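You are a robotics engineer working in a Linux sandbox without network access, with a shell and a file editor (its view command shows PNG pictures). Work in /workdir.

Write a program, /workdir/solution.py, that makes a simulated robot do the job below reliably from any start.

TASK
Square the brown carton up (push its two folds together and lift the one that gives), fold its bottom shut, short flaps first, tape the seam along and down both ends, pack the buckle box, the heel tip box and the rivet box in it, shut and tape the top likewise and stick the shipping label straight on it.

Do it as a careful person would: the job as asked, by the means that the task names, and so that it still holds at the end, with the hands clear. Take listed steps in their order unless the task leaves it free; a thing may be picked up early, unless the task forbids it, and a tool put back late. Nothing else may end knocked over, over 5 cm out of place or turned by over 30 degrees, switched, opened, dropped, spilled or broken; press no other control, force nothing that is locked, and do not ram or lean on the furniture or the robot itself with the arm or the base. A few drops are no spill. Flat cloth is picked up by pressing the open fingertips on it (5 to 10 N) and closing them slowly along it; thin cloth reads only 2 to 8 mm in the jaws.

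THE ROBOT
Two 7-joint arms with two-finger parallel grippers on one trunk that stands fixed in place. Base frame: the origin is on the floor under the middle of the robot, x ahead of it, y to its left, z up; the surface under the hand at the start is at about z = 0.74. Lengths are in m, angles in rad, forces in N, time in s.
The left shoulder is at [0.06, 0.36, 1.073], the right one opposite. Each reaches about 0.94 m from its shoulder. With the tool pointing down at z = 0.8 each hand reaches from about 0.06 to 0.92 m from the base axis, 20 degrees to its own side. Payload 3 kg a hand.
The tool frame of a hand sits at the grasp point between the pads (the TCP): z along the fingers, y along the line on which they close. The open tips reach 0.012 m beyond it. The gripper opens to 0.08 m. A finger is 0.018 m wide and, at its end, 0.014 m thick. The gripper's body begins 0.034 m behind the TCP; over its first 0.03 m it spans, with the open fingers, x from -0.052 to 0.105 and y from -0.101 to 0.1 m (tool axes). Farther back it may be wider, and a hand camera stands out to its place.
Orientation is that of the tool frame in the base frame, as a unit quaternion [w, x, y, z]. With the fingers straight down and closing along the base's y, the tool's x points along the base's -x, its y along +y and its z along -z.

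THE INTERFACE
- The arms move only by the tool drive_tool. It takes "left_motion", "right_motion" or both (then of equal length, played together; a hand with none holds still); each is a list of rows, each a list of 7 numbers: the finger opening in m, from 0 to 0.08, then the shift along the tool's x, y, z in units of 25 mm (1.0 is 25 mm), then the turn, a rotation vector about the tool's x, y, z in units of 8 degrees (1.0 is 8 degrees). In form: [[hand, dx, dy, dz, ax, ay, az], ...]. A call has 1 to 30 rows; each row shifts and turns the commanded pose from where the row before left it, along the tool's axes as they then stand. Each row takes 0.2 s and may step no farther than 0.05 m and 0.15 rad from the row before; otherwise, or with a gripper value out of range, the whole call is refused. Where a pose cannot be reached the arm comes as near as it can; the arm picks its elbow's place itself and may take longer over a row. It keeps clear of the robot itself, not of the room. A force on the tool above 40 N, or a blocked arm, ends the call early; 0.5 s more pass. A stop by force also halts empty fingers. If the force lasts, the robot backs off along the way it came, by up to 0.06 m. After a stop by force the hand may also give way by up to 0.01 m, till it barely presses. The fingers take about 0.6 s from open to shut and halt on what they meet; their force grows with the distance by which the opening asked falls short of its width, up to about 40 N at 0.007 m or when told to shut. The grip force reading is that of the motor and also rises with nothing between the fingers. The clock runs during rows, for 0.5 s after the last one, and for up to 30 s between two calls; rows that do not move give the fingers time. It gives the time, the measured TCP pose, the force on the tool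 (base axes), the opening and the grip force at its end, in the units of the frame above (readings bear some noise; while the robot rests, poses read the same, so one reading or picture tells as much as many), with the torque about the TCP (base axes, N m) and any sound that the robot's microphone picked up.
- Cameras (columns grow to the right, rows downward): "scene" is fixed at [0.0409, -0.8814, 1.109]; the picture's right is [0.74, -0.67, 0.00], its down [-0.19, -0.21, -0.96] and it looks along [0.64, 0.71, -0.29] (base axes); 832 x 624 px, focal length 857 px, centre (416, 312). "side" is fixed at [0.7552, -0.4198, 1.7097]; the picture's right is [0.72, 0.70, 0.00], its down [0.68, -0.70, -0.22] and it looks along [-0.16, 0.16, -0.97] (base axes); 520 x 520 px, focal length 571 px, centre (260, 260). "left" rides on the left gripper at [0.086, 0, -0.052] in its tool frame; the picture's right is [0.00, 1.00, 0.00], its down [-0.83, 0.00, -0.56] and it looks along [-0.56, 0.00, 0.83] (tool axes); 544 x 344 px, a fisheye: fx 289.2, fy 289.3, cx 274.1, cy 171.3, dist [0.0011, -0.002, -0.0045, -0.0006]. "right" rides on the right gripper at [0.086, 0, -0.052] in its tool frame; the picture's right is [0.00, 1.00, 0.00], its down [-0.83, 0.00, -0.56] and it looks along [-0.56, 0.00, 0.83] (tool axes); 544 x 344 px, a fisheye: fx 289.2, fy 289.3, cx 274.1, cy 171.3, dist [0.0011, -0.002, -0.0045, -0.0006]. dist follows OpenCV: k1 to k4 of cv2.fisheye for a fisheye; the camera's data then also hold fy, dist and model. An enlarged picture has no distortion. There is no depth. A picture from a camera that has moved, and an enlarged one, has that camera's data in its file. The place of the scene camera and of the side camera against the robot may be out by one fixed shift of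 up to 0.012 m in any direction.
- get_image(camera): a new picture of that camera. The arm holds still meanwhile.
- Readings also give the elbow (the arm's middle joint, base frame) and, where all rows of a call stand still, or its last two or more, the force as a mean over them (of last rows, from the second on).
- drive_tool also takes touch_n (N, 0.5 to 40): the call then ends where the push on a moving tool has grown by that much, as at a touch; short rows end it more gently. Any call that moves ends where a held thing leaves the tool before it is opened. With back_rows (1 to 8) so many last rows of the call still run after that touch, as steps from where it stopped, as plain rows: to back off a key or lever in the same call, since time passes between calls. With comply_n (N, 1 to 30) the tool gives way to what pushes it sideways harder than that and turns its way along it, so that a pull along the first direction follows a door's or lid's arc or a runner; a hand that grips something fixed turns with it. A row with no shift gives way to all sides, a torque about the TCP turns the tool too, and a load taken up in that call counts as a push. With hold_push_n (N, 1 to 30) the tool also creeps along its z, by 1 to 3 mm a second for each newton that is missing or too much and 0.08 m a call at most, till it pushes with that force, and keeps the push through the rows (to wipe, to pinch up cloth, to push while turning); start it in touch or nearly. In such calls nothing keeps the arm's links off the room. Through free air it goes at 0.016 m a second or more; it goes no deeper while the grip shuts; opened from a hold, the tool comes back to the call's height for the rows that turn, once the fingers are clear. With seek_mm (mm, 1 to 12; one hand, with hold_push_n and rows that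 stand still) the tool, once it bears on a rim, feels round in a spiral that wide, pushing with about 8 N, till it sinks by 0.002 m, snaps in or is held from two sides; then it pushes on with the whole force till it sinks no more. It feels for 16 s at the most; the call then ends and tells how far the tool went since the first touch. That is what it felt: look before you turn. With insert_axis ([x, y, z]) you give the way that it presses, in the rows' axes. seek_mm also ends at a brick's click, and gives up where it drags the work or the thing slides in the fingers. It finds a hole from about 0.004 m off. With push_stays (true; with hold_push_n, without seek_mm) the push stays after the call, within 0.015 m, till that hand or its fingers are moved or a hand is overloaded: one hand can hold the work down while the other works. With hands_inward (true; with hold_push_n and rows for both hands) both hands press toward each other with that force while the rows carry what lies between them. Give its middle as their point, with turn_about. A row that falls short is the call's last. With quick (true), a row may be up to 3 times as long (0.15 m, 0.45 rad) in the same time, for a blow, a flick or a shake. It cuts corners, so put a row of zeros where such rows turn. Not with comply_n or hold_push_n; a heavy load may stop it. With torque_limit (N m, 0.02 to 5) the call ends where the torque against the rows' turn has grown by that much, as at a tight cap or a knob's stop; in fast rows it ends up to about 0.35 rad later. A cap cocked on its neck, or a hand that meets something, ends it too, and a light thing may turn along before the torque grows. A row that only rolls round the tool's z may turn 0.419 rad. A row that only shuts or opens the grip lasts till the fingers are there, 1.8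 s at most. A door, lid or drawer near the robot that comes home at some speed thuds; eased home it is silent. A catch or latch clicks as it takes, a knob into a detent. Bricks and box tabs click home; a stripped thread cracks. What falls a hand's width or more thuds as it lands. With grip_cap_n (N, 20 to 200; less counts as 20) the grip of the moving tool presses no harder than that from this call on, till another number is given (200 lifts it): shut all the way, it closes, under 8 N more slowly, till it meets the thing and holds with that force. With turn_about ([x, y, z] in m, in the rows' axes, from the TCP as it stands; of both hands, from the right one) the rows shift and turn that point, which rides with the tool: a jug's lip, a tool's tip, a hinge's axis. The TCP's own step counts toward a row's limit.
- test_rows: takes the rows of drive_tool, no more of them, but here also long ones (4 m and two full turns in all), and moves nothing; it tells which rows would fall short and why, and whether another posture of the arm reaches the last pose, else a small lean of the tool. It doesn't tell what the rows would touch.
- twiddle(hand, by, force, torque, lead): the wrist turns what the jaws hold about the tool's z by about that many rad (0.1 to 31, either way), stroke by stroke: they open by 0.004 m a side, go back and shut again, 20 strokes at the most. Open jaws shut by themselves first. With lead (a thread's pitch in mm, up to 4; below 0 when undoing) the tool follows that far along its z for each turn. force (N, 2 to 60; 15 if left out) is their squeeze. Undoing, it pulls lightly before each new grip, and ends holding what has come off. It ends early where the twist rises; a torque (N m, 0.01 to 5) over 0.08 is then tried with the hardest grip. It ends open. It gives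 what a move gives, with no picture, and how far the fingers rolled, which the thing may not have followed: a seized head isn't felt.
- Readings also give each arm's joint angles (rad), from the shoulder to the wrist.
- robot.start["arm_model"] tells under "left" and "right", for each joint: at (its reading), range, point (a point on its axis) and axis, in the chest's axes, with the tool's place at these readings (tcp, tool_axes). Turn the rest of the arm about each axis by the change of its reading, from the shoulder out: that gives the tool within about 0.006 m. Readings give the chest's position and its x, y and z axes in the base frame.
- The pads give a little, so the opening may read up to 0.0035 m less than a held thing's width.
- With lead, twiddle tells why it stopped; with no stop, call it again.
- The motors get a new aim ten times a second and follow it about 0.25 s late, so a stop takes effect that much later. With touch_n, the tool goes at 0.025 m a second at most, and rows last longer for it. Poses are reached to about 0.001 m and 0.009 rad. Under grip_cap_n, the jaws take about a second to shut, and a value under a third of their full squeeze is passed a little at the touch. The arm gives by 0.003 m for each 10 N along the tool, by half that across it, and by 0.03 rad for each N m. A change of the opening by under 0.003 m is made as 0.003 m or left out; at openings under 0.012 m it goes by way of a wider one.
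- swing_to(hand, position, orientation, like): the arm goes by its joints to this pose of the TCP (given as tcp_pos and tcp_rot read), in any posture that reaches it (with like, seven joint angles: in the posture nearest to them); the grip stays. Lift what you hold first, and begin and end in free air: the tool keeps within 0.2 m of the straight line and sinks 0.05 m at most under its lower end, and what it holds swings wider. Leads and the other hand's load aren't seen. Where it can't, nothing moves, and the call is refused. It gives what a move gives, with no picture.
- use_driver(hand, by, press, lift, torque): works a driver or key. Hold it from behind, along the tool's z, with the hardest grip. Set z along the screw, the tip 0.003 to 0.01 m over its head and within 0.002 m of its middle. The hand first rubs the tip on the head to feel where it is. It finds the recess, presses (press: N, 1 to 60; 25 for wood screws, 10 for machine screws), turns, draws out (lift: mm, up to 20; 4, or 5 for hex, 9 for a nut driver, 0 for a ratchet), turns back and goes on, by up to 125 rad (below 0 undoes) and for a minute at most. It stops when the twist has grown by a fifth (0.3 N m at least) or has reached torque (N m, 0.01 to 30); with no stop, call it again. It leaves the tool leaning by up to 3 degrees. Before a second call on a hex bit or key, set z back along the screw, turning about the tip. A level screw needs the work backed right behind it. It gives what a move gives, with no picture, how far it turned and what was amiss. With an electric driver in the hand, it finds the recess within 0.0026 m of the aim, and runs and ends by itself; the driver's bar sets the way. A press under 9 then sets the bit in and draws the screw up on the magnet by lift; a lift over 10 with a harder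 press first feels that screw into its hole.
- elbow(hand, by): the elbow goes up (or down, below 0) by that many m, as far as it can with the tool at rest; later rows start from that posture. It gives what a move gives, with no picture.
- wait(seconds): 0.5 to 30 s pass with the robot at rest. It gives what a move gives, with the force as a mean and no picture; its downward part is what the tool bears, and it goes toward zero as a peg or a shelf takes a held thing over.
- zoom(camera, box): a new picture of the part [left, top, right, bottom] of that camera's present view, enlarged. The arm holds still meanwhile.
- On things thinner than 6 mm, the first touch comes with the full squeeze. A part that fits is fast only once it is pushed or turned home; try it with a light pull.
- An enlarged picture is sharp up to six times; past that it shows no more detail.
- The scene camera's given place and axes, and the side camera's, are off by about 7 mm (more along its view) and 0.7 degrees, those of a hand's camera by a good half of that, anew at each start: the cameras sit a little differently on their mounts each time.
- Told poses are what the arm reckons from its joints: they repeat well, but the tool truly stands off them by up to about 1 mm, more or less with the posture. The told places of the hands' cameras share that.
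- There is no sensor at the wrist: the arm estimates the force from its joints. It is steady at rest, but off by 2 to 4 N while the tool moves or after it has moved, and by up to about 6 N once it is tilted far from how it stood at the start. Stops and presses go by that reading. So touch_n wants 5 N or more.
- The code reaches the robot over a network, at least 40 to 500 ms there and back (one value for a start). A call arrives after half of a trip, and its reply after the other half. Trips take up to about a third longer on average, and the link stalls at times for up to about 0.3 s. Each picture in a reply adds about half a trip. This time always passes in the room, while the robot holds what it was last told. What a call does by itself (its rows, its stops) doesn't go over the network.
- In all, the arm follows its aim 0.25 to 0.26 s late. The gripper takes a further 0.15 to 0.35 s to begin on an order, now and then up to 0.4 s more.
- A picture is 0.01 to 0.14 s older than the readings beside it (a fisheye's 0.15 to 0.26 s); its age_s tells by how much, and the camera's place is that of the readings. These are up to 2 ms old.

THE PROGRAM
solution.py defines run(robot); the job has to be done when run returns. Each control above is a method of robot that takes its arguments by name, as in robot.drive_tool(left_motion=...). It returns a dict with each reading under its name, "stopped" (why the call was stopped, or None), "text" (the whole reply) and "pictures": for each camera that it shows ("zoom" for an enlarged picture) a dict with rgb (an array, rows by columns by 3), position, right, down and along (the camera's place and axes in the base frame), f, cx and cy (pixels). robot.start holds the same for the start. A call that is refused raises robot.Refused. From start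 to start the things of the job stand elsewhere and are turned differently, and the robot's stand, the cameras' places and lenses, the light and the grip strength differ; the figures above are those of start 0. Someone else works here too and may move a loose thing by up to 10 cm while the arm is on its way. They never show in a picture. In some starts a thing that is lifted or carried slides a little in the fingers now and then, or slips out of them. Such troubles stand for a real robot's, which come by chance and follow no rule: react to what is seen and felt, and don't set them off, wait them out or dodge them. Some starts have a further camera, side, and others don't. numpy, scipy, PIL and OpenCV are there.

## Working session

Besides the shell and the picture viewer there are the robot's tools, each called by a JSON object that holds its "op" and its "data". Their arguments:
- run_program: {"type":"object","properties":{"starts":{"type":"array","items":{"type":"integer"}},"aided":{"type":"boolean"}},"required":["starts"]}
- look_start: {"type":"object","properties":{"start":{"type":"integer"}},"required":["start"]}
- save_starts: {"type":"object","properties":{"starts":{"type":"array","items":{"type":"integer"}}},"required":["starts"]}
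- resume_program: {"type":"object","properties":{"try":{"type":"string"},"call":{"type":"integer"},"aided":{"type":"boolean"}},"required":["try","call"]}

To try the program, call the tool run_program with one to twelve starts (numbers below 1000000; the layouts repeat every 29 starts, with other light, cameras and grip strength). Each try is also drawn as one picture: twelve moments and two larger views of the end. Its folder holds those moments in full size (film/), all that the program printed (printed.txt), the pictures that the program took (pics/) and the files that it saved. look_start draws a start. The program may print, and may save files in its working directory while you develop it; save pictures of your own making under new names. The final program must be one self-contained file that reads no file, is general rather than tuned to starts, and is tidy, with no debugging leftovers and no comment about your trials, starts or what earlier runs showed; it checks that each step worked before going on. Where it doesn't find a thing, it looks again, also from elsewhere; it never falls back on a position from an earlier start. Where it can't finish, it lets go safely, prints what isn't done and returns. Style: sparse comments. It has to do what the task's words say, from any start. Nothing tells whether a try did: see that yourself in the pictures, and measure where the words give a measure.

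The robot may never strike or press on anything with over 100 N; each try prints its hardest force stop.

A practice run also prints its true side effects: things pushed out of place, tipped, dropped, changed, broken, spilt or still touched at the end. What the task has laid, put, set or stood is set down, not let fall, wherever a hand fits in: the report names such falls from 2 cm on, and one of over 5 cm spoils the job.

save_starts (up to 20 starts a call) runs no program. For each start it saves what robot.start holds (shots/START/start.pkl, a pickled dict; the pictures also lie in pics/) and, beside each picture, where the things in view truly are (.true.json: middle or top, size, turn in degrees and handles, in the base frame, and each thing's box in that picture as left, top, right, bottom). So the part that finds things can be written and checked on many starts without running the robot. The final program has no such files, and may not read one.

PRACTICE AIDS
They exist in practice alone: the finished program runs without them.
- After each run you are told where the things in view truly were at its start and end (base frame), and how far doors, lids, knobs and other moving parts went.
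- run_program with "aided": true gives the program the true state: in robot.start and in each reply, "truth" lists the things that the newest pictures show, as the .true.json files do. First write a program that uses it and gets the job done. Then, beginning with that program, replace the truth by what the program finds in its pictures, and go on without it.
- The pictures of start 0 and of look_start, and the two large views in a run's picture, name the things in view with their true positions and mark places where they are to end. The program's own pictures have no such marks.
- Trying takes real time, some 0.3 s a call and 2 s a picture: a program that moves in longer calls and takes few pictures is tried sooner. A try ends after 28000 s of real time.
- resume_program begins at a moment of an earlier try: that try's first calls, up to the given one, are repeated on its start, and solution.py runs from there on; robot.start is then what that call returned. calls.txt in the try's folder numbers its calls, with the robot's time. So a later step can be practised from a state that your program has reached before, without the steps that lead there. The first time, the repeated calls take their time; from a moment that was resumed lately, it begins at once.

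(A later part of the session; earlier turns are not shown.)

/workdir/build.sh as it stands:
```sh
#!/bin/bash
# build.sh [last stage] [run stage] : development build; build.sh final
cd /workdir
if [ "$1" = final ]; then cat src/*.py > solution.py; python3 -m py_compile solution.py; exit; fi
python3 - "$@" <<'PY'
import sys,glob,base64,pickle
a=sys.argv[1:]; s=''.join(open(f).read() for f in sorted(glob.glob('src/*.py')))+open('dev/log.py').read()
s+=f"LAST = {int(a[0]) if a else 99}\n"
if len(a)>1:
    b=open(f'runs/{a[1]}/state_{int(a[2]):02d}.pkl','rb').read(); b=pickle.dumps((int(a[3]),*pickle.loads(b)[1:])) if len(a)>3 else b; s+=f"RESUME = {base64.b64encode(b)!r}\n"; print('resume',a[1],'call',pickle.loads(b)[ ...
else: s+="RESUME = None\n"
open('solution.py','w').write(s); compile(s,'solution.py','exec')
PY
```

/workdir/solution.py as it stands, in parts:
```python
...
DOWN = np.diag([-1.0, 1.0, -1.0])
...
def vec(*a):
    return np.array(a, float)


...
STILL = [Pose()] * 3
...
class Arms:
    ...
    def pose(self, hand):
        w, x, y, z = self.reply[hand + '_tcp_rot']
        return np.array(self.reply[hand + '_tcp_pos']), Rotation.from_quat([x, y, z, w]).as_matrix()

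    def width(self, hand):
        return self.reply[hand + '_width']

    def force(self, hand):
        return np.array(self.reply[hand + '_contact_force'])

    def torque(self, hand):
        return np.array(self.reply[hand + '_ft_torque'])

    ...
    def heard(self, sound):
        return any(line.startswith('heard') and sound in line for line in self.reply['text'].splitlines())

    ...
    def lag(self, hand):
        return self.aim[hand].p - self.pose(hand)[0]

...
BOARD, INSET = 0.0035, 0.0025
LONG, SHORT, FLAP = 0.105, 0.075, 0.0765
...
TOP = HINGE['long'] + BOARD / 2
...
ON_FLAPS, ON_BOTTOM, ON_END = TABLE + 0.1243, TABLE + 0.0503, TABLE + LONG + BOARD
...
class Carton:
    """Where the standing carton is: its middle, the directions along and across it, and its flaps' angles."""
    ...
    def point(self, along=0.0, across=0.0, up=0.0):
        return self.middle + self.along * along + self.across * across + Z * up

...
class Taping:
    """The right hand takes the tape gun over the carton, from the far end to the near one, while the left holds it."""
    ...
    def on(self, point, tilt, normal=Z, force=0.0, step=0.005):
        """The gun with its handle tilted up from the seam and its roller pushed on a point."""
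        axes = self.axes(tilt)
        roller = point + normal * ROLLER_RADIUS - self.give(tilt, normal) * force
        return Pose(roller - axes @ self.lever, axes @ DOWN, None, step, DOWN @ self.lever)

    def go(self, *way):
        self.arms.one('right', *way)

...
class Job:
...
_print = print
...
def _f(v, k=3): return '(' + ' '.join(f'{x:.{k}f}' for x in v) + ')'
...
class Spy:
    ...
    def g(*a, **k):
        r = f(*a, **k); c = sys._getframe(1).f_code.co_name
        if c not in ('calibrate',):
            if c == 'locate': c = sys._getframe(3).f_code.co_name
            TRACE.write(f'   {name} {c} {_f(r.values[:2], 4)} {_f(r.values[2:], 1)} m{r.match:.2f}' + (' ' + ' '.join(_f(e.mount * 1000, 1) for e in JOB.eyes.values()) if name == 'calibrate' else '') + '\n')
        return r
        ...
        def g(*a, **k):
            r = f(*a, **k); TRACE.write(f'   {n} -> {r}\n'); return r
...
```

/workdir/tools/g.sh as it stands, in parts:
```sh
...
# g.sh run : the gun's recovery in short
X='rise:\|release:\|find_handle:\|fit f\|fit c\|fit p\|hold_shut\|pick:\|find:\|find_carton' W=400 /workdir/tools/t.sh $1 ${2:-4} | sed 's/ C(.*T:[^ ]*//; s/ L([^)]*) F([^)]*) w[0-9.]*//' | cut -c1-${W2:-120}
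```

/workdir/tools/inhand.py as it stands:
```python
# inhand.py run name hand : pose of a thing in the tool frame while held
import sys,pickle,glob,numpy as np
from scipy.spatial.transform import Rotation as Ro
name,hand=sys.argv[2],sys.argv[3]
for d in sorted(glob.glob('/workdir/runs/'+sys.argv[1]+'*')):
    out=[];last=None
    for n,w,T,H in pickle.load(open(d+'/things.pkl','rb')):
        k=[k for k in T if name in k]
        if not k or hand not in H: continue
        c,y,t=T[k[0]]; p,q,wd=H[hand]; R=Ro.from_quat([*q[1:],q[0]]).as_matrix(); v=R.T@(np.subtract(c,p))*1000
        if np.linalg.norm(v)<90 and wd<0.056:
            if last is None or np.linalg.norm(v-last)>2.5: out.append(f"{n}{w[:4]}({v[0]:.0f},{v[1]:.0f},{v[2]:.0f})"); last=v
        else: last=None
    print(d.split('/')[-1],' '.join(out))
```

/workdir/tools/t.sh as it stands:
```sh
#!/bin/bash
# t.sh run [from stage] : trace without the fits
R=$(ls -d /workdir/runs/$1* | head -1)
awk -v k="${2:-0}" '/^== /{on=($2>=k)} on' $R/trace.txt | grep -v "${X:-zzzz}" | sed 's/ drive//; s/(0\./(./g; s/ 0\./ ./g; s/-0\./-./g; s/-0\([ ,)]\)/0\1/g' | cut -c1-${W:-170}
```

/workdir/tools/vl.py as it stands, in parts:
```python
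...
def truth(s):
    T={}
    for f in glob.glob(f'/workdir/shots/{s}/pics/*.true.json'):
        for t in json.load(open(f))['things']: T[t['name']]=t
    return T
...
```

```bash
cd /workdir; X='rise:\|release:\|find_handle:\|fit f\|fit c\|fit p\|pick:\|find:\|find_carton' W=300 tools/t.sh 082_start106 4 | sed 's/ C(.*T:[^ ]*//; s/ L([^)]*) F([^)]*) w[0-9.]*//' | cut -c1-130 | grep -v '^[0-9]* [0-9]*s bear' | head -190; python3 tools/inhand.py 082 'tape gun' right
```

```text
== 4 tape_shut after call 108
112 276s hold_shut:1632 R(.470 -.498 1.080) F(1 -1 1) w79.8
113 280s hold_shut:1633
125 304s straighten:892 R(.752 -.345 1.056) F(2 1 -2) w22.1 T-.08 G20
126 307s straighten:892 R(.734 -.257 1.056) F(3 0 -3) w22.1 T-.01 G19
127 310s far_end:903 R(.766 -.181 1.066) F(2 0 2) w0.0 T-.21 G16 STOP row 7 (right hand): the held thing left the tool; the comman
PRINT Trying again: a held thing slipped out
   fit return_gun (.8822 -.0665) (-132.9) m0.70
149 350s come_down:1133 R(.863 -.092 .864) F(0 0 2) w10.5
150 353s come_down:1134 R(.885 -.084 .820) F(0 -2 2) w10.5
151 355s drag_gun:1151 R(.886 -.083 .811) F(0 0 2) w10.5 STOP row 4 (right hand): the force on the tool changed by as much as was 
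155 365s drag_gun:1154 R(.852 -.419 .810) F(6 3 14) w9.0
156 370s drag_gun:1154 R(.672 -.575 .810) F(5 3 16) w9.0
   fit return_gun (.6575 -.5555) (-125.5) m0.87
167 395s come_down:1133 R(.703 -.464 .828) F(0 0 2) w69.5
168 398s come_down:1134 R(.703 -.463 .778) F(1 -1 2) w69.5
169 400s grip_handle:1160 R(.703 -.463 .778) F(0 1 4) w22.5
170 401s grip_handle:1160 R(.703 -.463 .778) F(0 0 4) w22.1
171 408s fetch_gun:1174 R(.581 -.615 .920) F(1 -3 0) w22.1
172 415s fetch_gun:1176 R(.582 -.616 .777) F(2 -1 3) w22.1 STOP row 19 (right hand): the force on the tool changed by as much as w
173 417s fetch_gun:1177 R(.581 -.615 .775) F(1 -1 1) w80.0
   fit return_gun (.6739 -.5758) (13.7) m0.84
187 443s hold_shut:1632 R(.470 -.542 1.080) F(0 -1 1) w80.0
188 447s hold_shut:1633
199 470s straighten:892 R(.702 -.393 1.055) F(1 -2 -4) w22.1 T-.12 G20
200 473s straighten:892 R(.696 -.319 1.056) F(2 0 -3) w22.1 T-.02 G19
201 480s far_end:903 R(.675 -.203 1.057) F(2 -3 -2) w22.1 T-.08 G20
202 481s feel:877 R(.673 -.203 1.057) F(2 -3 -4) w22.1 T-.12 G20
203 483s feel:881 R(.670 -.203 1.057) F(2 -1 -2) w22.1 T-.18 G20
204 485s feel:881 R(.668 -.203 1.057) F(3 -1 -3) w22.1 T-.17 G20
205 487s feel:881 R(.666 -.203 1.057) F(2 0 -3) w22.1 T-.24 G19
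206 488s feel:881 R(.666 -.203 1.057) F(3 -2 -3) w22.1 T-.35 G20
207 490s feel:881 R(.664 -.203 1.057) F(6 -1 -2) w22.1 T-.67 G20
208 492s feel:881 R(.663 -.203 1.057) F(7 -2 -3) w22.1 T-.73 G20
209 497s far_end:908 R(.663 -.203 1.116) F(2 0 -3) w22.1 T-.03 G20
210 501s far_end:912 R(.672 -.203 1.057) F(1 0 -2) w22.1 T0.08 G20
211 507s far_end:908 R(.664 -.203 1.116) F(2 -3 -3) w22.1 T-.05 G20
212 511s far_end:912 R(.672 -.203 1.058) F(2 -1 -3) w22.1 T-.02 G20
213 518s far_end:908 R(.663 -.203 1.116) F(1 -2 -2) w22.1 T0.06 G20
214 521s far_end:912 R(.672 -.203 1.057) F(2 -2 -3) w22.1 T0.02 G20
PRINT Trying again: the tape did not take on the far end
215 524s let_go:1230 R(.671 -.203 1.158) F(1 -3 -5) w22.1 T0.14 G20
219 531s let_go:1232
220 537s put_gun:1105 R(.627 -.603 .791) F(1 0 0) w22.1 T-.06 G20
221 539s put_gun:1106 R(.628 -.604 .774) F(-3 -3 5) w22.1 T-.36 G20
222 542s put_gun:1107 R(.628 -.603 .774) F(1 -2 2) w60.1 T-.02 G0
   fit return_gun (.6794 -.5738) (13.6) m0.84
240 575s hold_shut:1632 R(.469 -.540 1.081) F(0 0 2) w80.0
241 579s hold_shut:1633
252 602s straighten:892 R(.701 -.395 1.055) F(3 -1 -4) w22.1 T-.06 G20
253 605s straighten:892 R(.696 -.320 1.055) F(3 -2 -2) w22.1 T0.04 G20
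254 611s far_end:903 R(.675 -.203 1.055) F(2 -2 -3) w22.1 T-.01 G20
255 613s feel:877 R(.674 -.203 1.058) F(1 -2 -2) w22.1 T0.03 G20
256 615s feel:881 R(.670 -.203 1.058) F(2 -2 -2) w22.1 T0.06 G20
257 617s feel:881 R(.668 -.203 1.057) F(0 -1 -3) w22.1 T0.05 G20
258 618s feel:881 R(.667 -.203 1.058) F(4 -2 -3) w22.1 T-.25 G20
259 620s feel:881 R(.666 -.203 1.057) F(6 -2 -3) w22.1 T-.38 G20
260 622s feel:881 R(.664 -.203 1.058) F(7 -2 -4) w22.1 T-.53 G20
261 627s far_end:908 R(.666 -.203 1.116) F(1 -1 -2) w22.1 T-.01 G20
262 630s far_end:912 R(.673 -.203 1.057) F(3 -2 -3) w22.1 T0.07 G20
263 637s far_end:908 R(.666 -.203 1.117) F(3 0 -3) w22.1 T0.00 G20
264 641s far_end:912 R(.674 -.203 1.058) F(2 -3 -2) w22.1 T0.04 G21
265 648s far_end:908 R(.665 -.203 1.117) F(3 1 -2) w22.1 T0.07 G20
266 651s far_end:912 R(.673 -.202 1.058) F(3 -2 -3) w22.1 T-.05 G20
PRINT Trying again: the tape did not take on the far end
267 654s let_go:1230 R(.673 -.202 1.158) F(2 -3 -4) w22.1 T0.16 G20
271 661s let_go:1232
272 667s put_gun:1105 R(.629 -.604 .790) F(0 0 0) w22.1 T-.19 G20
273 669s put_gun:1106 R(.629 -.605 .773) F(1 -2 9) w22.1 T0.22 G20
274 671s put_gun:1107 R(.629 -.605 .773) F(1 -2 3) w60.1 T0.02 G0
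   fit return_gun (.6766 -.5756) (13.7) m0.84
292 703s hold_shut:1632 R(.469 -.541 1.080) F(0 -2 1) w80.0
293 707s hold_shut:1633
304 729s straighten:892 R(.699 -.395 1.055) F(2 -2 -2) w22.1 T-.12 G20
305 732s straighten:892 R(.694 -.320 1.055) F(2 -2 -2) w22.1 T0.02 G20
306 736s far_end:903 R(.732 -.200 1.053) F(2 -2 0) w0.0 T-.11 G16 STOP row 10 (right hand): the held thing left the tool; the comm
PRINT Trying again: a held thing slipped out
   fit return_gun (.8746 -.2248) (173.8) m0.12
328 777s come_down:1133 R(.853 -.223 .926) F(1 0 2) w10.1
329 780s come_down:1134 R(.860 -.221 .876) F(1 0 2) w10.1
330 782s drag_gun:1151 R(.860 -.221 .859) F(-1 -2 4) w10.1 STOP row 5 (right hand): the force on the tool changed by as much as wa
334 792s drag_gun:1154 R(.748 -.517 .849) F(0 1 2) w10.1
335 794s drag_gun:1154 R(.672 -.576 .851) F(1 -1 2) w10.1
   fit return_gun (.8537 -.3779) (160.9) m0.24
354 828s come_down:1133 R(.851 -.378 .864) F(0 -1 2) w10.1
355 831s come_down:1134 R(.854 -.379 .814) F(2 -2 2) w10.1
356 833s drag_gun:1151 R(.854 -.378 .809) F(0 0 3) w10.1 STOP row 3 (right hand): the force on the tool changed by as much as was 
359 841s drag_gun:1154 R(.673 -.576 .809) F(5 3 16) w10.9
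   fit return_gun (.6761 -.5851) (161.0) m0.23
370 864s come_down:1133 R(.763 -.603 .811) F(1 -2 3) w69.9
371 867s come_down:1134 R(.771 -.604 .763) F(0 -1 2) w69.9
372 869s grip_handle:1160 R(.772 -.604 .763) F(0 0 4) w22.1
373 870s grip_handle:1160 R(.771 -.605 .763) F(0 0 4) w22.1
374 877s fetch_gun:1174 R(.581 -.613 .939) F(-1 -2 0) w22.1
375 878s fetch_gun:1174 R(.581 -.612 .919) F(0 -2 0) w22.1
376 885s fetch_gun:1176 R(.580 -.613 .770) F(-2 -2 5) w22.1
377 887s fetch_gun:1177 R(.580 -.613 .769) F(1 0 4) w79.8
   fit return_gun (.6749 -.5667) (12.6) m0.46
388 908s come_down:1133 R(.551 -.616 .819) F(0 -2 3) w69.7
389 911s come_down:1134 R(.551 -.617 .768) F(0 0 2) w69.7
390 913s grip_handle:1160 R(.551 -.617 .769) F(1 -2 2) w22.1
391 914s grip_handle:1160 R(.551 -.617 .769) F(0 -2 2) w22.1
392 921s flip_gun:1187 R(.672 -.573 1.061) F(2 0 -1) w22.1
393 928s flip_gun:1187 R(.671 -.683 .999) F(1 -2 5) w22.1
394 930s flip_gun:1187 R(.670 -.721 .977) F(2 -2 4) w22.1
   SHORT right : row 5 (row 5: the arm is stretched; short by .008 m and .0 rad)[[-.881, 1.258, .637, .456, .082, 1.946, 1.072]]
PRINT Trying again: an arm fell short
395 937s let_go:1238 R(.669 -.722 .830) F(0 0 2) w22.1
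396 940s let_go:1238 R(.667 -.721 .797) F(2 0 2) w22.1
   SHORT right : row 8 (row 8: the arm is stretched; short by .006 m and .0 rad)[[-.892, 1.463, .618, .534, .0, 1.707, .932]]
   SHORT right : row 1 (row 1: the arm is stretched; short by .006 m and .0 rad)[[-.869, 1.487, .606, .466, .002, 1.74, .932]]
   SHORT right : row 5 (row 5: the arm is stretched; short by .011 m and .0 rad)[[-.904, 1.19, .621, .529, .099, 1.936, 1.082]]
   SHORT right : row 1 (row 1: the arm is stretched; short by .034 m and .0 rad)[[-.901, 1.187, .623, .508, .103, 1.955, 1.091]]
401 948s swing:262 swing
402 952s swing:262 swing R(.470 -.541 1.180) F(-1 -3 4) w42.0
   fit return_gun (.6597 -.5823) (89.5) m0.88
412 975s come_down:1133 R(.673 -.674 .823) F(0 -1 4) w69.9
413 978s come_down:1134 R(.673 -.682 .773) F(0 -1 3) w69.9
414 979s grip_handle:1160 R(.674 -.682 .774) F(2 0 3) w22.1
415 980s grip_handle:1160 R(.674 -.682 .774) F(1 1 4) w22.1
416 985s fetch_gun:1174 R(.582 -.614 .921) F(-1 -1 4) w22.1
417 992s fetch_gun:1176 R(.582 -.615 .779) F(1 0 5) w21.8 STOP row 19 (right hand): the force on the tool changed by as much as wa
418 995s fetch_gun:1177 R(.582 -.615 .779) F(1 -1 2) w79.8
   fit return_gun (.6785 -.5745) (13.5) m0.86
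432 1023s hold_shut:1632 R(.470 -.542 1.081) F(-1 0 3) w79.8
433 1026s hold_shut:1633
445 1050s straighten:892 R(.699 -.399 1.055) F(2 -4 -3) w22.1 T0.04 G20
446 1054s straighten:892 R(.695 -.322 1.055) F(3 -1 -2) w22.1 T0.02 G20
447 1060s far_end:903 R(.675 -.206 1.056) F(2 -1 -3) w22.1 T0.12 G20
448 1062s feel:877 R(.675 -.204 1.057) F(1 -3 -2) w22.1 T0.04 G20
449 1064s feel:881 R(.671 -.204 1.057) F(3 -2 -2) w22.1 T-.02 G20
450 1066s feel:881 R(.669 -.204 1.057) F(1 -1 -2) w22.1 T-.06 G20
451 1067s feel:881 R(.668 -.205 1.057) F(3 -2 -4) w22.1 T0.00 G20
452 1069s feel:881 R(.666 -.205 1.057) F(3 -2 -3) w22.1 T-.23 G20
453 1071s feel:881 R(.665 -.205 1.058) F(5 -2 -1) w22.1 T-.40 G20
454 1072s feel:881 R(.664 -.205 1.057) F(6 -1 -2) w22.1 T-.47 G20
455 1074s feel:881 R(.662 -.205 1.058) F(6 -2 -3) w22.1 T-.50 G20
456 1079s far_end:908 R(.664 -.205 1.115) F(1 -3 -3) w22.1 T-.05 G20
457 1083s far_end:912 R(.671 -.204 1.057) F(2 -2 -3) w22.1 T0.17 G20
458 1089s far_end:908 R(.664 -.205 1.117) F(2 0 -2) w22.1 T0.20 G20
459 1093s far_end:912 R(.672 -.205 1.058) F(2 -1 -2) w22.1 T0.27 G20
460 1100s far_end:908 R(.663 -.205 1.116) F(2 -1 -4) w22.1 T0.05 G20 SOUND heard: rip
461 1102s onto_seam:918 R(.671 -.204 1.129) F(0 -1 -3) w22.1 T0.15 G20
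462 1103s feel:877 R(.671 -.205 1.126) F(2 0 -2) w22.1 T0.09 G20
463 1105s feel:881 R(.670 -.204 1.122) F(1 -1 -2) w22.1 T-.02 G20
464 1107s feel:881 R(.671 -.204 1.122) F(2 -1 0) w22.1 T0.00 G20
465 1109s feel:881 R(.670 -.204 1.122) F(3 -2 4) w22.1 T-.02 G20 SOUND heard: rip
466 1110s onto_seam:920 R(.673 -.205 1.109) F(3 -2 8) w22.1 T0.37 G20 SOUND heard: rip
467 1113s run:948 R(.673 -.205 1.108) F(3 -2 8) w22.1 T0.27 G20
468 1120s run:949 R(.528 -.213 1.121) F(3 -1 5) w22.1 T-.10 G20 SOUND heard: rip, rip, rip
469 1127s run:949 R(.384 -.222 1.091) F(2 -2 5) w22.1 T-.45 G20 SOUND heard: rip, rip, rip, rip
470 1130s run:949 R(.349 -.224 1.076) F(2 -1 2) w22.1 T-.29 G20
471 1133s run:951
475 1140s near_end:928 R(.282 -.229 1.033) F(3 -2 -3) w22.1 T0.32 G20
   SHORT right : row 14 (row 14: the arm would meet the robot's body; short by .005 m and .035 rad)[[-.778, -.489, .412, 3.032, 1.
PRINT Trying again: an arm fell short
476 1141s let_go:1230 R(.281 -.229 1.038) F(0 0 -1) w22.1 T0.20 G20
   SHORT right : row 1 (row 1: the arm would meet the robot's body; short by .009 m and .0 rad)[[-.812, -.525, .438, 3.032, 1.251,
477 1148s let_go:1238 R(.282 -.229 .888) F(2 -1 -4) w22.1 SOUND heard: snap
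478 1154s let_go:1238 R(.282 -.230 .763) F(2 -2 -3) w22.5
483 1164s swing:262 swing
484 1166s swing:262 swing R(.277 -.346 1.169) F(1 -3 2) w42.4 STOP stopped (right hand): the held thing left the tool; the command
   SHORT right : row 5 (row 5: the arm would meet the robot's body; short by .027 m and .122 rad)[[0.162, -1.653, .178, 2.978, .20
== end after call 517
082_start106 120pick(-44,18,0) 122pick(-44,18,7) 125stra(-42,18,16) 126stra(-47,17,-1) 150come(25,12,48) 151drag(22,13,39) 155drag(27,17,32) 195pick(-44,17,-0) 197pick(-44,18,7) 199stra(-40,17,16) 200stra(-46,17,0) 211far_(-49,17,0) 215let_(-53,18,1) 220put_(-53,18,10) 221put_(-54,18,5) 248pick(-41,17,-0) 250pick(-41,17,6) 252stra(-39,17,15) 253stra(-42,17,0) 263far_(-46,18,1) 266far_(-49,18,1) 272put_(-49,17,8) 273put_(-50,17,4) 300pick(-43,17,0) 302pick(-43,17,7) 304stra(-41,17,17) 305stra(-46,18,1) 329come(-9,-6,65) 330drag(-12,-6,49) 355come(2,-10,47) 356drag(1,-9,42) 440pick(-44,18,1) 442pick(-43,17,8) 445stra(-40,17,17) 446stra(-45,18,2) 458far_(-49,17,1) 460far_(-52,17,1)
```

```bash
cd /workdir; W=300 tools/t.sh 082_start106 4 | awk '$1==127||$1==151||$1==155||$1==156||$1==173||($1>=199&&$1<=214)||($1>=254&&$1<=266)||$1==306||$1==335||$1==359||($1>=447&&$1<=461)' | sed 's/ B:.*//; s/ t90//; s/far_end/fe/' | cut -c1-150
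```

```text
127 310s fe:903 L(.526 -.185 .929) F(-1 1 6) w33.8 R(.766 -.181 1.066) F(2 0 2) w0.0 T-.21 G16 C(.602 -.251 .864) y14 w90
151 355s drag_gun:1151 R(.886 -.083 .811) F(0 0 2) w10.5 C(.606 -.260 .864) y13 w90
155 365s drag_gun:1154 R(.852 -.419 .810) F(6 3 14) w9.0 C(.566 -.288 .864) y5 w90
156 370s drag_gun:1154 R(.672 -.575 .810) F(5 3 16) w9.0 C(.566 -.288 .864) y5 w90
173 417s fetch_gun:1177 R(.581 -.615 .775) F(1 -1 1) w80.0 C(.566 -.288 .864) y5 w90
199 470s straighten:892 L(.501 -.218 .926) F(-2 0 15) w32.8 R(.702 -.393 1.055) F(1 -2 -4) w22.1 T-.12 G20 C(.566 -.289 .864) y5 w90
200 473s straighten:892 L(.501 -.218 .926) F(-2 2 15) w32.8 R(.696 -.319 1.056) F(2 0 -3) w22.1 T-.02 G19 C(.566 -.289 .864) y5 w90
201 480s fe:903 L(.501 -.218 .926) F(-2 1 15) w32.8 R(.675 -.203 1.057) F(2 -3 -2) w22.1 T-.08 G20 C(.566 -.289 .864) y5 w90
202 481s feel:877 L(.501 -.218 .926) F(-2 1 15) w32.8 R(.673 -.203 1.057) F(2 -3 -4) w22.1 T-.12 G20 C(.566 -.289 .864) y5 w90
203 483s feel:881 L(.501 -.218 .926) F(-2 1 15) w32.8 R(.670 -.203 1.057) F(2 -1 -2) w22.1 T-.18 G20 C(.566 -.289 .864) y5 w90
204 485s feel:881 L(.501 -.218 .926) F(-2 1 15) w32.8 R(.668 -.203 1.057) F(3 -1 -3) w22.1 T-.17 G20 C(.566 -.289 .864) y5 w90
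205 487s feel:881 L(.501 -.218 .926) F(-2 1 15) w32.8 R(.666 -.203 1.057) F(2 0 -3) w22.1 T-.24 G19 C(.566 -.289 .864) y5 w90
206 488s feel:881 L(.501 -.218 .926) F(-2 1 15) w32.8 R(.666 -.203 1.057) F(3 -2 -3) w22.1 T-.35 G20 C(.566 -.289 .864) y5 w90
207 490s feel:881 L(.501 -.218 .926) F(-2 1 15) w32.8 R(.664 -.203 1.057) F(6 -1 -2) w22.1 T-.67 G20 C(.566 -.289 .864) y5 w90
208 492s feel:881 L(.501 -.218 .926) F(-2 1 15) w32.8 R(.663 -.203 1.057) F(7 -2 -3) w22.1 T-.73 G20 C(.566 -.289 .864) y5 w90
209 497s fe:908 L(.501 -.218 .926) F(-2 1 15) w32.8 R(.663 -.203 1.116) F(2 0 -3) w22.1 T-.03 G20 C(.566 -.289 .864) y5 w90
210 501s fe:912 L(.501 -.218 .926) F(-2 1 15) w32.8 R(.672 -.203 1.057) F(1 0 -2) w22.1 T0.08 G20 C(.566 -.289 .864) y5 w90
211 507s fe:908 L(.501 -.218 .926) F(-2 1 15) w32.8 R(.664 -.203 1.116) F(2 -3 -3) w22.1 T-.05 G20 C(.566 -.289 .864) y5 w90
212 511s fe:912 L(.501 -.218 .926) F(-2 1 15) w32.8 R(.672 -.203 1.058) F(2 -1 -3) w22.1 T-.02 G20 C(.566 -.289 .864) y5 w90
213 518s fe:908 L(.501 -.218 .926) F(-2 1 15) w32.8 R(.663 -.203 1.116) F(1 -2 -2) w22.1 T0.06 G20 C(.566 -.289 .864) y5 w90
214 521s fe:912 L(.501 -.218 .926) F(-2 1 15) w32.8 R(.672 -.203 1.057) F(2 -2 -3) w22.1 T0.02 G20 C(.566 -.289 .864) y5 w90
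254 611s fe:903 L(.501 -.216 .926) F(-3 0 16) w33.4 R(.675 -.203 1.055) F(2 -2 -3) w22.1 T-.01 G20 C(.566 -.288 .864) y4 w90
255 613s feel:877 L(.501 -.216 .926) F(-3 0 16) w33.4 R(.674 -.203 1.058) F(1 -2 -2) w22.1 T0.03 G20 C(.566 -.288 .864) y4 w90
256 615s feel:881 L(.501 -.216 .926) F(-3 0 16) w33.4 R(.670 -.203 1.058) F(2 -2 -2) w22.1 T0.06 G20 C(.566 -.288 .864) y4 w90
257 617s feel:881 L(.501 -.216 .926) F(-2 0 16) w33.4 R(.668 -.203 1.057) F(0 -1 -3) w22.1 T0.05 G20 C(.566 -.288 .864) y4 w90
258 618s feel:881 L(.501 -.216 .926) F(-3 0 16) w33.4 R(.667 -.203 1.058) F(4 -2 -3) w22.1 T-.25 G20 C(.566 -.288 .864) y4 w90
259 620s feel:881 L(.501 -.216 .926) F(-3 0 16) w33.4 R(.666 -.203 1.057) F(6 -2 -3) w22.1 T-.38 G20 C(.566 -.288 .864) y4 w90
260 622s feel:881 L(.501 -.216 .926) F(-3 0 16) w33.4 R(.664 -.203 1.058) F(7 -2 -4) w22.1 T-.53 G20 C(.566 -.288 .864) y4 w90
261 627s fe:908 L(.501 -.216 .926) F(-3 0 16) w33.4 R(.666 -.203 1.116) F(1 -1 -2) w22.1 T-.01 G20 C(.566 -.288 .864) y4 w90
262 630s fe:912 L(.501 -.216 .926) F(-3 0 16) w33.4 R(.673 -.203 1.057) F(3 -2 -3) w22.1 T0.07 G20 C(.566 -.288 .864) y4 w90
263 637s fe:908 L(.501 -.216 .926) F(-2 0 16) w33.4 R(.666 -.203 1.117) F(3 0 -3) w22.1 T0.00 G20 C(.566 -.288 .864) y4 w90
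264 641s fe:912 L(.501 -.216 .926) F(-2 0 16) w33.4 R(.674 -.203 1.058) F(2 -3 -2) w22.1 T0.04 G21 C(.566 -.288 .864) y4 w90
265 648s fe:908 L(.501 -.216 .926) F(-2 -1 16) w33.4 R(.665 -.203 1.117) F(3 1 -2) w22.1 T0.07 G20 C(.566 -.288 .864) y4 w90
266 651s fe:912 L(.501 -.216 .926) F(-3 0 16) w33.4 R(.673 -.202 1.058) F(3 -2 -3) w22.1 T-.05 G20 C(.566 -.288 .864) y4 w90
306 736s fe:903 L(.501 -.217 .929) F(0 1 6) w33.6 R(.732 -.200 1.053) F(2 -2 0) w0.0 T-.11 G16 C(.565 -.289 .864) y4 w90
335 794s drag_gun:1154 R(.672 -.576 .851) F(1 -1 2) w10.1 C(.565 -.289 .864) y4 w90
359 841s drag_gun:1154 R(.673 -.576 .809) F(5 3 16) w10.9 C(.565 -.289 .864) y4 w90
447 1060s fe:903 L(.501 -.217 .926) F(-2 0 16) w32.8 R(.675 -.206 1.056) F(2 -1 -3) w22.1 T0.12 G20 C(.565 -.290 .864) y4 w90
448 1062s feel:877 L(.501 -.217 .926) F(-2 0 16) w32.8 R(.675 -.204 1.057) F(1 -3 -2) w22.1 T0.04 G20 C(.565 -.290 .864) y4 w90
449 1064s feel:881 L(.501 -.217 .926) F(-2 0 16) w32.8 R(.671 -.204 1.057) F(3 -2 -2) w22.1 T-.02 G20 C(.565 -.290 .864) y4 w90
450 1066s feel:881 L(.501 -.217 .926) F(-2 0 16) w32.8 R(.669 -.204 1.057) F(1 -1 -2) w22.1 T-.06 G20 C(.565 -.290 .864) y4 w90
451 1067s feel:881 L(.501 -.217 .926) F(-2 0 16) w32.8 R(.668 -.205 1.057) F(3 -2 -4) w22.1 T0.00 G20 C(.565 -.290 .864) y4 w90
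452 1069s feel:881 L(.501 -.217 .926) F(-2 0 16) w32.8 R(.666 -.205 1.057) F(3 -2 -3) w22.1 T-.23 G20 C(.565 -.290 .864) y4 w90
453 1071s feel:881 L(.501 -.217 .926) F(-2 0 16) w32.8 R(.665 -.205 1.058) F(5 -2 -1) w22.1 T-.40 G20 C(.565 -.290 .864) y4 w90
454 1072s feel:881 L(.501 -.217 .926) F(-2 0 16) w32.8 R(.664 -.205 1.057) F(6 -1 -2) w22.1 T-.47 G20 C(.565 -.290 .864) y4 w90
455 1074s feel:881 L(.501 -.217 .926) F(-2 0 16) w32.8 R(.662 -.205 1.058) F(6 -2 -3) w22.1 T-.50 G20 C(.565 -.290 .864) y4 w90
456 1079s fe:908 L(.501 -.217 .926) F(-2 0 16) w32.8 R(.664 -.205 1.115) F(1 -3 -3) w22.1 T-.05 G20 C(.565 -.290 .864) y4 w90
457 1083s fe:912 L(.501 -.217 .926) F(-2 0 16) w32.8 R(.671 -.204 1.057) F(2 -2 -3) w22.1 T0.17 G20 C(.565 -.290 .864) y4 w90
458 1089s fe:908 L(.501 -.217 .926) F(-2 0 16) w32.8 R(.664 -.205 1.117) F(2 0 -2) w22.1 T0.20 G20 C(.565 -.290 .864) y4 w90
459 1093s fe:912 L(.501 -.217 .926) F(-2 0 16) w32.8 R(.672 -.205 1.058) F(2 -1 -2) w22.1 T0.27 G20 C(.565 -.290 .864) y4 w90
460 1100s fe:908 L(.501 -.217 .926) F(-3 0 16) w32.8 R(.663 -.205 1.116) F(2 -1 -4) w22.1 T0.05 G20 C(.565 -.290 .864) y4 w90
461 1102s onto_seam:918 L(.501 -.217 .926) F(-2 0 16) w32.8 R(.671 -.204 1.129) F(0 -1 -3) w22.1 T0.15 G20 C(.565 -.290 .864) y4 w90
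```

```bash
cd /workdir; cat src/f_square.py
```

```text
    # ---- squaring up

    def find_tube(self, expected):
        """Finds the carton while it lies, flat or opened, with its yaw such that it opens by its right fold."""
        for azimuth, distance, turn in ((55, 0.4, 40), (25, 0.45, 90), (85, 0.42, 90)):
            views = self.look_from_sides(at(self.place, TABLE + 0.03), azimuth, distance, 55)
            fits = []
            for opening in sorted((2, 30, 60, 90), key=lambda angle: abs(angle - expected)):
                guess = search(views, tube, brown, vec(*self.place, opening), 0.14,
                               self.place[2] + np.arange(-turn, turn + 1, 10), 0.02)
                fits.append(fit(views, tube, brown, guess, (0.05, 0.05, 20, 1 if opening == 2 else 20), WIDE))
                if fits[-1].match > 0.8:
                    break
            best = max(fits, key=lambda f: f.match)
            if best.match > 0.5:
                self.place = best.values[:3].copy()
                if best.values[3] < 12:
                    self.place[2] = max(self.place[2] + vec(0, 180), key=lambda yaw: self.slits(views, yaw))
                self.place[2] = wrap(self.place[2] + 90) - 90
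                return best.values[3]
        raise Trouble('the carton was not found')

    def slits(self, views, yaw):
        """How dark it is where the slits between the flat's upper flaps would be at a yaw."""
        across = np.concatenate([np.linspace(0.06, 0.11, 8), -np.linspace(0.06, 0.11, 8)])
        grid = np.array([[[u, v, 0] for u in np.linspace(-0.04, -0.02, 21)] for v in across])
        points = at(self.place, TABLE + 0.0125) + grid @ rot(Z, yaw).T
        lights = [sample(view.light, view.pixels(points)) for view in views]
        return sum(np.median(np.median(light, axis=1) - light.min(1)) for light in lights)

    def drag_flat(self, goal):
        """Slides the flat to a place under the right fingertips, clear of the other things. Circling eases its turn."""
        start = self.place
        turn = np.clip(goal[2] - start[2], -100, 100)
        goal = vec(*goal[:2], start[2] + turn)
        things = np.vstack([self.fixtures, gun_rim(self.gun)])
        height = TABLE + 0.008 + TIP
        first = rot(Z, -turn / 2) @ DOWN
        way = []
        for k, f in enumerate(np.linspace(0, 1, 13 + int(abs(turn) / 2))[1:]):
            sway = min(0.009, abs(turn) / 2000, (1 - f) * 0.1)
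            place = cleared(things, start + (goal - start) * vec(min(1, 2 * f), min(1, 2 * f), f), FLAT, 0.011 + sway)
            way.append(Pose(at(place, height) + heading(60 * k) * sway, rot(Z, turn * f) @ first, step=0.016))
        self.arms.move(left=self.parked('left'), right=Pose(at(start, 0.95), first, 0.08))
        self.arms.one('right', Pose(at(start, height + 0.035)), Pose(at(start, height + 0.01), step=0.008),
                      Pose(at(start, height), step=0.002))
        self.arms.one('right', *way, Pose(way[-1].p + Z * 0.02, step=0.01))
        self.place = goal

    def make_room(self, goal):
        """Moves the gun aside if it is in the way of the flat's place."""
        aside = self.gun.copy()
        while room(gun_rim(aside), goal, FLAT + (0.09, -0.01)) < 0:
            aside[1] -= 0.01
        if span(aside, self.gun) > 0:
            self.take_gun()
            self.put_gun(aside - Y * 0.01, 0.03)
            self.find_tube(0)

    def lay_flat_ready(self, goal):
        """Brings the flat to where both folds can be reached."""
        for _ in range(8):
            if not self.attempt(self.make_room, goal):
                self.return_gun()
            elif span(self.place, goal) < 0.012 and abs(self.place[2] - goal[2]) < 4:
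                return
            else:
                self.attempt(self.drag_flat, goal)
            self.find_tube(0)
        raise Trouble('the flat carton would not slide into place')

    def calibrate_eyes(self):
        for _ in range(3):
            target = at(self.place, TABLE)
            views = [view for azimuth in (25, 115, 70) for view in self.look_from_sides(target, azimuth, 0.36, 56)]
            found = calibrate(views, flat, brown, self.place)
            if found.match > 0.8:
                self.place = found.values
                return
            self.find_tube(0)
        raise Trouble('the views of the carton do not agree')

    def open_tube(self, start):
        """Pushes the two folds together and lifts the right one; the base slides away from the things on the left."""
        arms, right = self.arms, heading(self.place[2])
        left_fold = at(self.place, TABLE) - right * (LONG + SHORT * cos(start))

        def folds(angle, push, lift=0.0, step=0.005):
            base = left_fold + right * 1.6 * SHORT * (cos(start) - cos(angle))
            lean = np.clip(angle - 45, 5, 33)
            upper = base + right * 2 * (LONG + SHORT * cos(angle)) + Z * (BOARD + 2 * SHORT * sin(angle) + lift)
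            lower = base + Z * (np.interp(angle, (12, 25, 50, 65), (0.0014, 0.0028, 0.003, 0.005)) + 0.018 * sin(lean))
            return {'left': edge_on(lower + right * push, -right, lean, 0.04, 1, step),
                    'right': edge_on(upper - right * push, right, 15, 0.04, -1, step)}

        apart = folds(start, -0.008, -0.002 if start < 12 else 0)
        arms.both(lambda h: [apart[h]._replace(p=apart[h].p + Z * up, step=step)
                             for up, step in ((0.2, 0.048), (0.02, 0.048), (0, 0.006), (0, 0.006))])
        sag = {hand: arms.lag(hand)[2] * Z for hand in SIDE}

        def follow(pairs):
            arms.both(lambda h: [pair[h]._replace(p=pair[h].p + sag[h]) for pair in pairs])

        if start < 12:
            pushes = ((-0.004, -0.0015), (0.009, -0.001), (0.012, 0.002), (0.013, 0.01))
            follow([*(folds(start, push, lift, 0.002) for push, lift in pushes), folds(12, 0.01), folds(20, 0.007)])
            if (arms.force('right') - arms.force('left')) @ right / 2 < 5:
                raise Trouble('the folds were missed')
        else:
            follow([folds(start, 0.005, 0, 0.002)])
        follow([folds(angle, np.interp(angle, (30, 60), (0.005, 0.003)), np.interp(angle, (65, 80), (0, -0.005)))
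                for angle in steps(max(start, 20), max(start, 79) + 1, 10)])
        arms.bear(16, right=-Z)
        self.place[:2] = (left_fold + right * (1.6 * SHORT * (cos(start) - cos(80)) + LONG + 0.002))[:2]
        self.overfold()

    def overfold(self):
        """Leans the opened carton well past square, so that it springs back to square."""
        arms, right = self.arms, heading(self.place[2])
        base = at(self.place, TABLE + BOARD) + right * LONG

        def at_fold(angle, press):
            fold = base + (2 * SHORT - press) * (right * cos(angle) + Z * sin(angle))
            return edge_on(fold, right, 15, 0.04, -1, 0.008)

        press = (at_fold(80, 0).p - arms.aim['right'].p)[2]
        arms.move(left=[arms.shifted('left', Z * 0.01 - right * 0.012, step=0.005),
                        arms.shifted('left', Z * 0.2 - right * 0.1)],
                  right=[at_fold(84, press), at_fold(90, press)])
        arms.one('right', *(at_fold(a, np.interp(a, (100, 130), (press, 0.001))) for a in steps(90, 133, 7)))
        arms.wait(8)
        arms.one('right', *(at_fold(a, -0.004) for a in (120, 105, 90, 75)))
        arms.one('right', arms.shifted('right', Z * 0.05 + right * 0.03))

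    def release_folds(self):
        """Lets the carton spring back before the hands rise, or they would carry it along."""
        arms, right = self.arms, heading(self.place[2])
        arms.move(left=arms.shifted('left', Z * 0.002 - right * 0.003),
                  right=arms.shifted('right', right * 0.06 + Z * 0.01, step=0.006))
        arms.one('right', arms.shifted('right', right * 0.03 + Z * 0.1))
        self.let_go()

    def square_up(self):
        goal = self.spot(FLAT[1] + 0.012, FLAT[0] + 0.047, 0.02, self.level_reach() - 0.01) - 90 * Z
        opening = self.find_tube(0)
        calibrated = False
        for _ in range(8):
            if opening > 80:
                return
            if opening < 12:
                self.lay_flat_ready(goal)
                if not calibrated:
                    self.calibrate_eyes()
                    calibrated = True
            elif self.place[1] < goal[1] - 0.04:
                self.attempt(self.push_tube, goal[1] - self.place[1], opening)
                opening = self.find_tube(opening)
                continue
            try:
                self.open_tube(2 if opening < 12 else opening)
            except Trouble as trouble:
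                print('Trying again:', trouble)
                self.release_folds()
            opening = self.find_tube(90)
        raise Trouble('the carton would not open')

    # ---- turning the carton

    def push_tube(self, by, opening):
        arms, right = self.arms, heading(self.place[2])
        wall = at(self.place, TABLE + 2 * SHORT * sin(opening) - 0.015)
        beside = edge_on(wall + right * (LONG + BOARD + SHORT * abs(cos(opening)) + 0.025), right, 10, 0.06)
        arms.move(left=self.parked('left'), right=beside._replace(p=beside.p + Z * 0.1))
        arms.one('right', beside, Pose(beside.p - right * (by + 0.025), step=0.012))
        arms.one('right', arms.shifted('right', right * 0.02))
        self.place[:2] -= right[:2] * by

    def upend(self, hold, middle, turns, goal):
        """Pinches a flap of the lying carton with the left hand, lifts it, turns it and stands it at a goal."""
        hold = hold._replace(R=rot(Z, -np.clip(bearing(hold.R[:, 2]), 0, 10)) @ hold.R)
        arms, back = self.arms, hold.R[:, 2] * -0.04
        arms.move(left=Pose(hold.p + back + Y * 0.15 + Z * 0.13, tool(-back, Z), 0.04), right=self.parked('right', 0.4))
        arms.one('left', hold._replace(p=hold.p + back + Z * 0.09), Pose(hold.p + back), hold._replace(step=0.012))
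        if arms.pinch('left', 30) < 0.001:
            raise Trouble('the flap was missed')
        high = max(goal[2] + 0.09, 0.93)
        arms.one('left', carried(hold, middle, at(middle, high), np.eye(3), 0.015),
                 *(carried(hold, middle, at(goal, high), turn) for turn in turns),
                 carried(hold, middle, goal + Z * 0.012, turns[-1], 0.02))
        self.place = vec(*goal[:2], 90)
        arms.one('left', carried(hold, middle, goal - Z * 0.002, turns[-1], 0.004), touch_n=8)
        arms.one('left', Pose(w=0.03))

    def lift_tube(self):
        """Lifts the opened carton by the upper flap of its bottom and stands it on the other end."""
        goal = at(self.spot(0.09, 0.125), ON_FLAPS)
        opening = self.find_tube(90)
        if self.place[1] < goal[1] - 0.05:
            self.push_tube(goal[1] - 0.02 - self.place[1], opening)
            opening = self.find_tube(90)
        right, ahead = heading(self.place[2]), heading(self.place[2] + 90)
        middle = at(self.place, TABLE + BOARD + SHORT * sin(opening))
        hold = Pose(middle - ahead * 0.1 + right * SHORT * cos(opening) + Z * (SHORT * sin(opening) + BOARD / 2),
                    tool(ahead, right), 0.04)
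        upright = tool(-Z, Y) @ hold.R.T
        self.upend(hold, middle, [rot(Z, -90) @ upright, upright], goal)

    def stand_up(self):
        for _ in range(4):
            lying = tube, [*self.place, 90]
            self.attempt(self.lift_tube)
            if self.posture(lying=lying, upright=(standing(ON_FLAPS), [*self.place, 90, 0, 0, 0, 0])) == 'upright':
                return
            self.square_up()
        raise Trouble('the carton could not be stood up')

    def posture(self, **postures):
        """Tells which of several postures, each a shape and its likely values, the carton has come to rest in."""
        for azimuth, distance in ((70, 0.4), (35, 0.44), (100, 0.42)):
            views = self.look_from_sides(at(self.place, TABLE + 0.12), azimuth, distance)
            fits = {}
            for name, (shape, guess) in postures.items():
                guess = search(views, shape, brown, vec(*guess), 0.16, guess[2] + np.arange(-50, 51, 10), 0.02)
                fits[name] = fit(views, shape, brown, guess, (0.05, 0.05, 20, 8, 8, 8, 8, 8)[:len(guess)], WIDE)
            name = max(fits, key=lambda name: fits[name].match)
            if fits[name].match > 0.6:
                self.place = fits[name].values[:3]
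                return name
        raise Trouble('the carton lies in a way that it cannot be taken from')

    def tip_onto_end(self, box):
        """Clamps the carton between both hands and stands it on its far short wall, its open top to the robot."""
        arms = self.arms
        place = self.spot(0.13, 0.1, 0.04, self.level_reach())
        start, goal = box.point(-0.065, 0, 0.02), at(place, ON_END + 0.065) + X * 0.02

        def follow(*clamps):
            arms.both(lambda hand: [on_long_wall(hand, *clamp) for clamp in clamps])

        follow(*((start + Z * up, box.yaw, -45, gap, step) for up, gap, step in
                 ((0.14, 0.06, 0.048), (0.05, 0.025, 0.048), (0, 0.025, 0.048), (0, -0.002, 0.005))))
        arms.bear(9, **{hand: -box.across * side for hand, side in SIDE.items()})
        gap = (arms.aim['left'].p - arms.aim['right'].p) @ box.across / 2 - (SHORT + BOARD + TIP)
        follow((start + Z * 0.02, box.yaw, -45, gap, 0.006),
               *((at(start + (goal - start) * f, 0.96 + 0.02 * f), box.yaw * (1 - f), 90 * f - 45, gap, 0.01)
                 for f in np.linspace(0, 1, 5)),
               (goal + Z * 0.012, 0, 45, gap, 0.015), (goal, 0, 45, gap, 0.004), (goal, 0, 45, 0.025, 0.006),
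               (goal + Z * 0.1, 0, 45, 0.06), *((goal + Z * 0.12, 0, roll, 0.06) for roll in steps(45, -45, 25)))
        self.place = place

    def stand_upright(self):
        middle, ahead = at(self.place, ON_END), heading(self.place[2])
        hold = Pose(middle - ahead * 0.096 + Z * (LONG + BOARD / 2), tool(ahead, np.cross(Z, ahead)), 0.04)
        self.upend(hold, middle, [DOWN @ hold.R.T], at(self.spot(0.13, 0.195, 0.04), ON_BOTTOM))

    def turn_over(self):
        posture = 'bottom_up'
        for _ in range(8):
            if posture == 'bottom_up':
                self.attempt(self.tip_onto_end, self.find_carton())
            else:
                self.attempt(self.stand_upright)
            x, y = self.place[:2]
            posture = self.posture(bottom_up=(standing(ON_FLAPS), [x, y, 0, 90, 90, 90, 90, 90]),
                                   on_end=(on_end, [x, y, 0]),
                                   upright=(standing(ON_BOTTOM, 90), [x, y, 90, 90, 0, 0, 0, 0]))
            if posture == 'upright':
                self.level, self.lower, self.flaps = ON_BOTTOM, 90, (0, 0)
                return
        raise Trouble('the carton could not be turned over')
```

```bash
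cd /workdir; grep -B3 -A1 '^187 ' runs/082_start106/trace.txt | cut -c1-150; cat > dev/e83.py <<'EOF'
def setup(robot, n, place, level):
    global JOB
    spy = Spy(robot, n); JOB = job = Job(spy); job.has_gun = True
    job.arms.aim['right'] = job.arms.aim['right']._replace(w=0.0)
    box = Carton(vec(*place, 90, 90, 90, 90, 90), level)
    return spy, job, box, Taping(job.arms, box)
def say(spy, job, tag):
    a = job.arms; p, R = a.pose('right'); g = spy.truth.get('red tape gun'); s = ''
    if g: s = f"gun{_f(DOWN @ R.T @ np.subtract(g['centre'], p) * 1000, 0)}"
    _print(tag, f"F{_f(a.force('right'), 1)} T{a.torque('right')[1]:.2f} w{a.width('right') * 1000:.2f} G{a.reply['right_grasp_force']:.1f} lag{a.lag('right')[0] * 1000:.1f}", s, 'RIP' if a.heard('rip') else '')
def run(robot):
    spy, job, box, t = setup(robot, 201, (0.5595, -0.2122, 4.6), ON_FLAPS)
    far = box.point(LONG + BOARD, 0, TOP); al = box.along
    for tilt, down in ((76, 0.047), (92, 0.047), (68, 0.025)):
        for d in (-8, -3, 0, 3, 6, 9, 12, 16, 20, 25, 30, 36, 20, 10, 0, -8):
            t.go(t.on(far - Z * down - al * d / 1000, tilt, al, step=0.003), *STILL)
            say(spy, job, f'{tilt} {d:3d}')
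EOF
./build.sh; cat dev/e83.py >> solution.py
```

```text
   fit return_gun (0.6739 -0.5758) (13.7) m0.84
184 439s find_carton:1534 drive L(0.535 -0.037 1.117) F(1 0 0) w80.0 R(0.536 -0.301 1.118) F(1 0 0) w80.0 C(0.566 -0.288 0.864) y5 t90 w90 B:87,87,51,
   fit fit_carton (0.5610 -0.2117) (4.5 90.1 51.7 84.0 51.9 82.3) m0.94
187 443s hold_shut:1632 drive L(0.501 -0.216 1.028) F(1 1 -0) w80.0 R(0.470 -0.542 1.080) F(-0 -1 1) w80.0 C(0.566 -0.288 0.864) y5 t90 w90 B:87,87,51
188 447s hold_shut:1633 drive L(0.501 -0.217 0.926) F(-0 0 13) w32.8 C(0.566 -0.288 0.864) y5 t90 w90 B:90,90,90,90 T:0,,2,0
```

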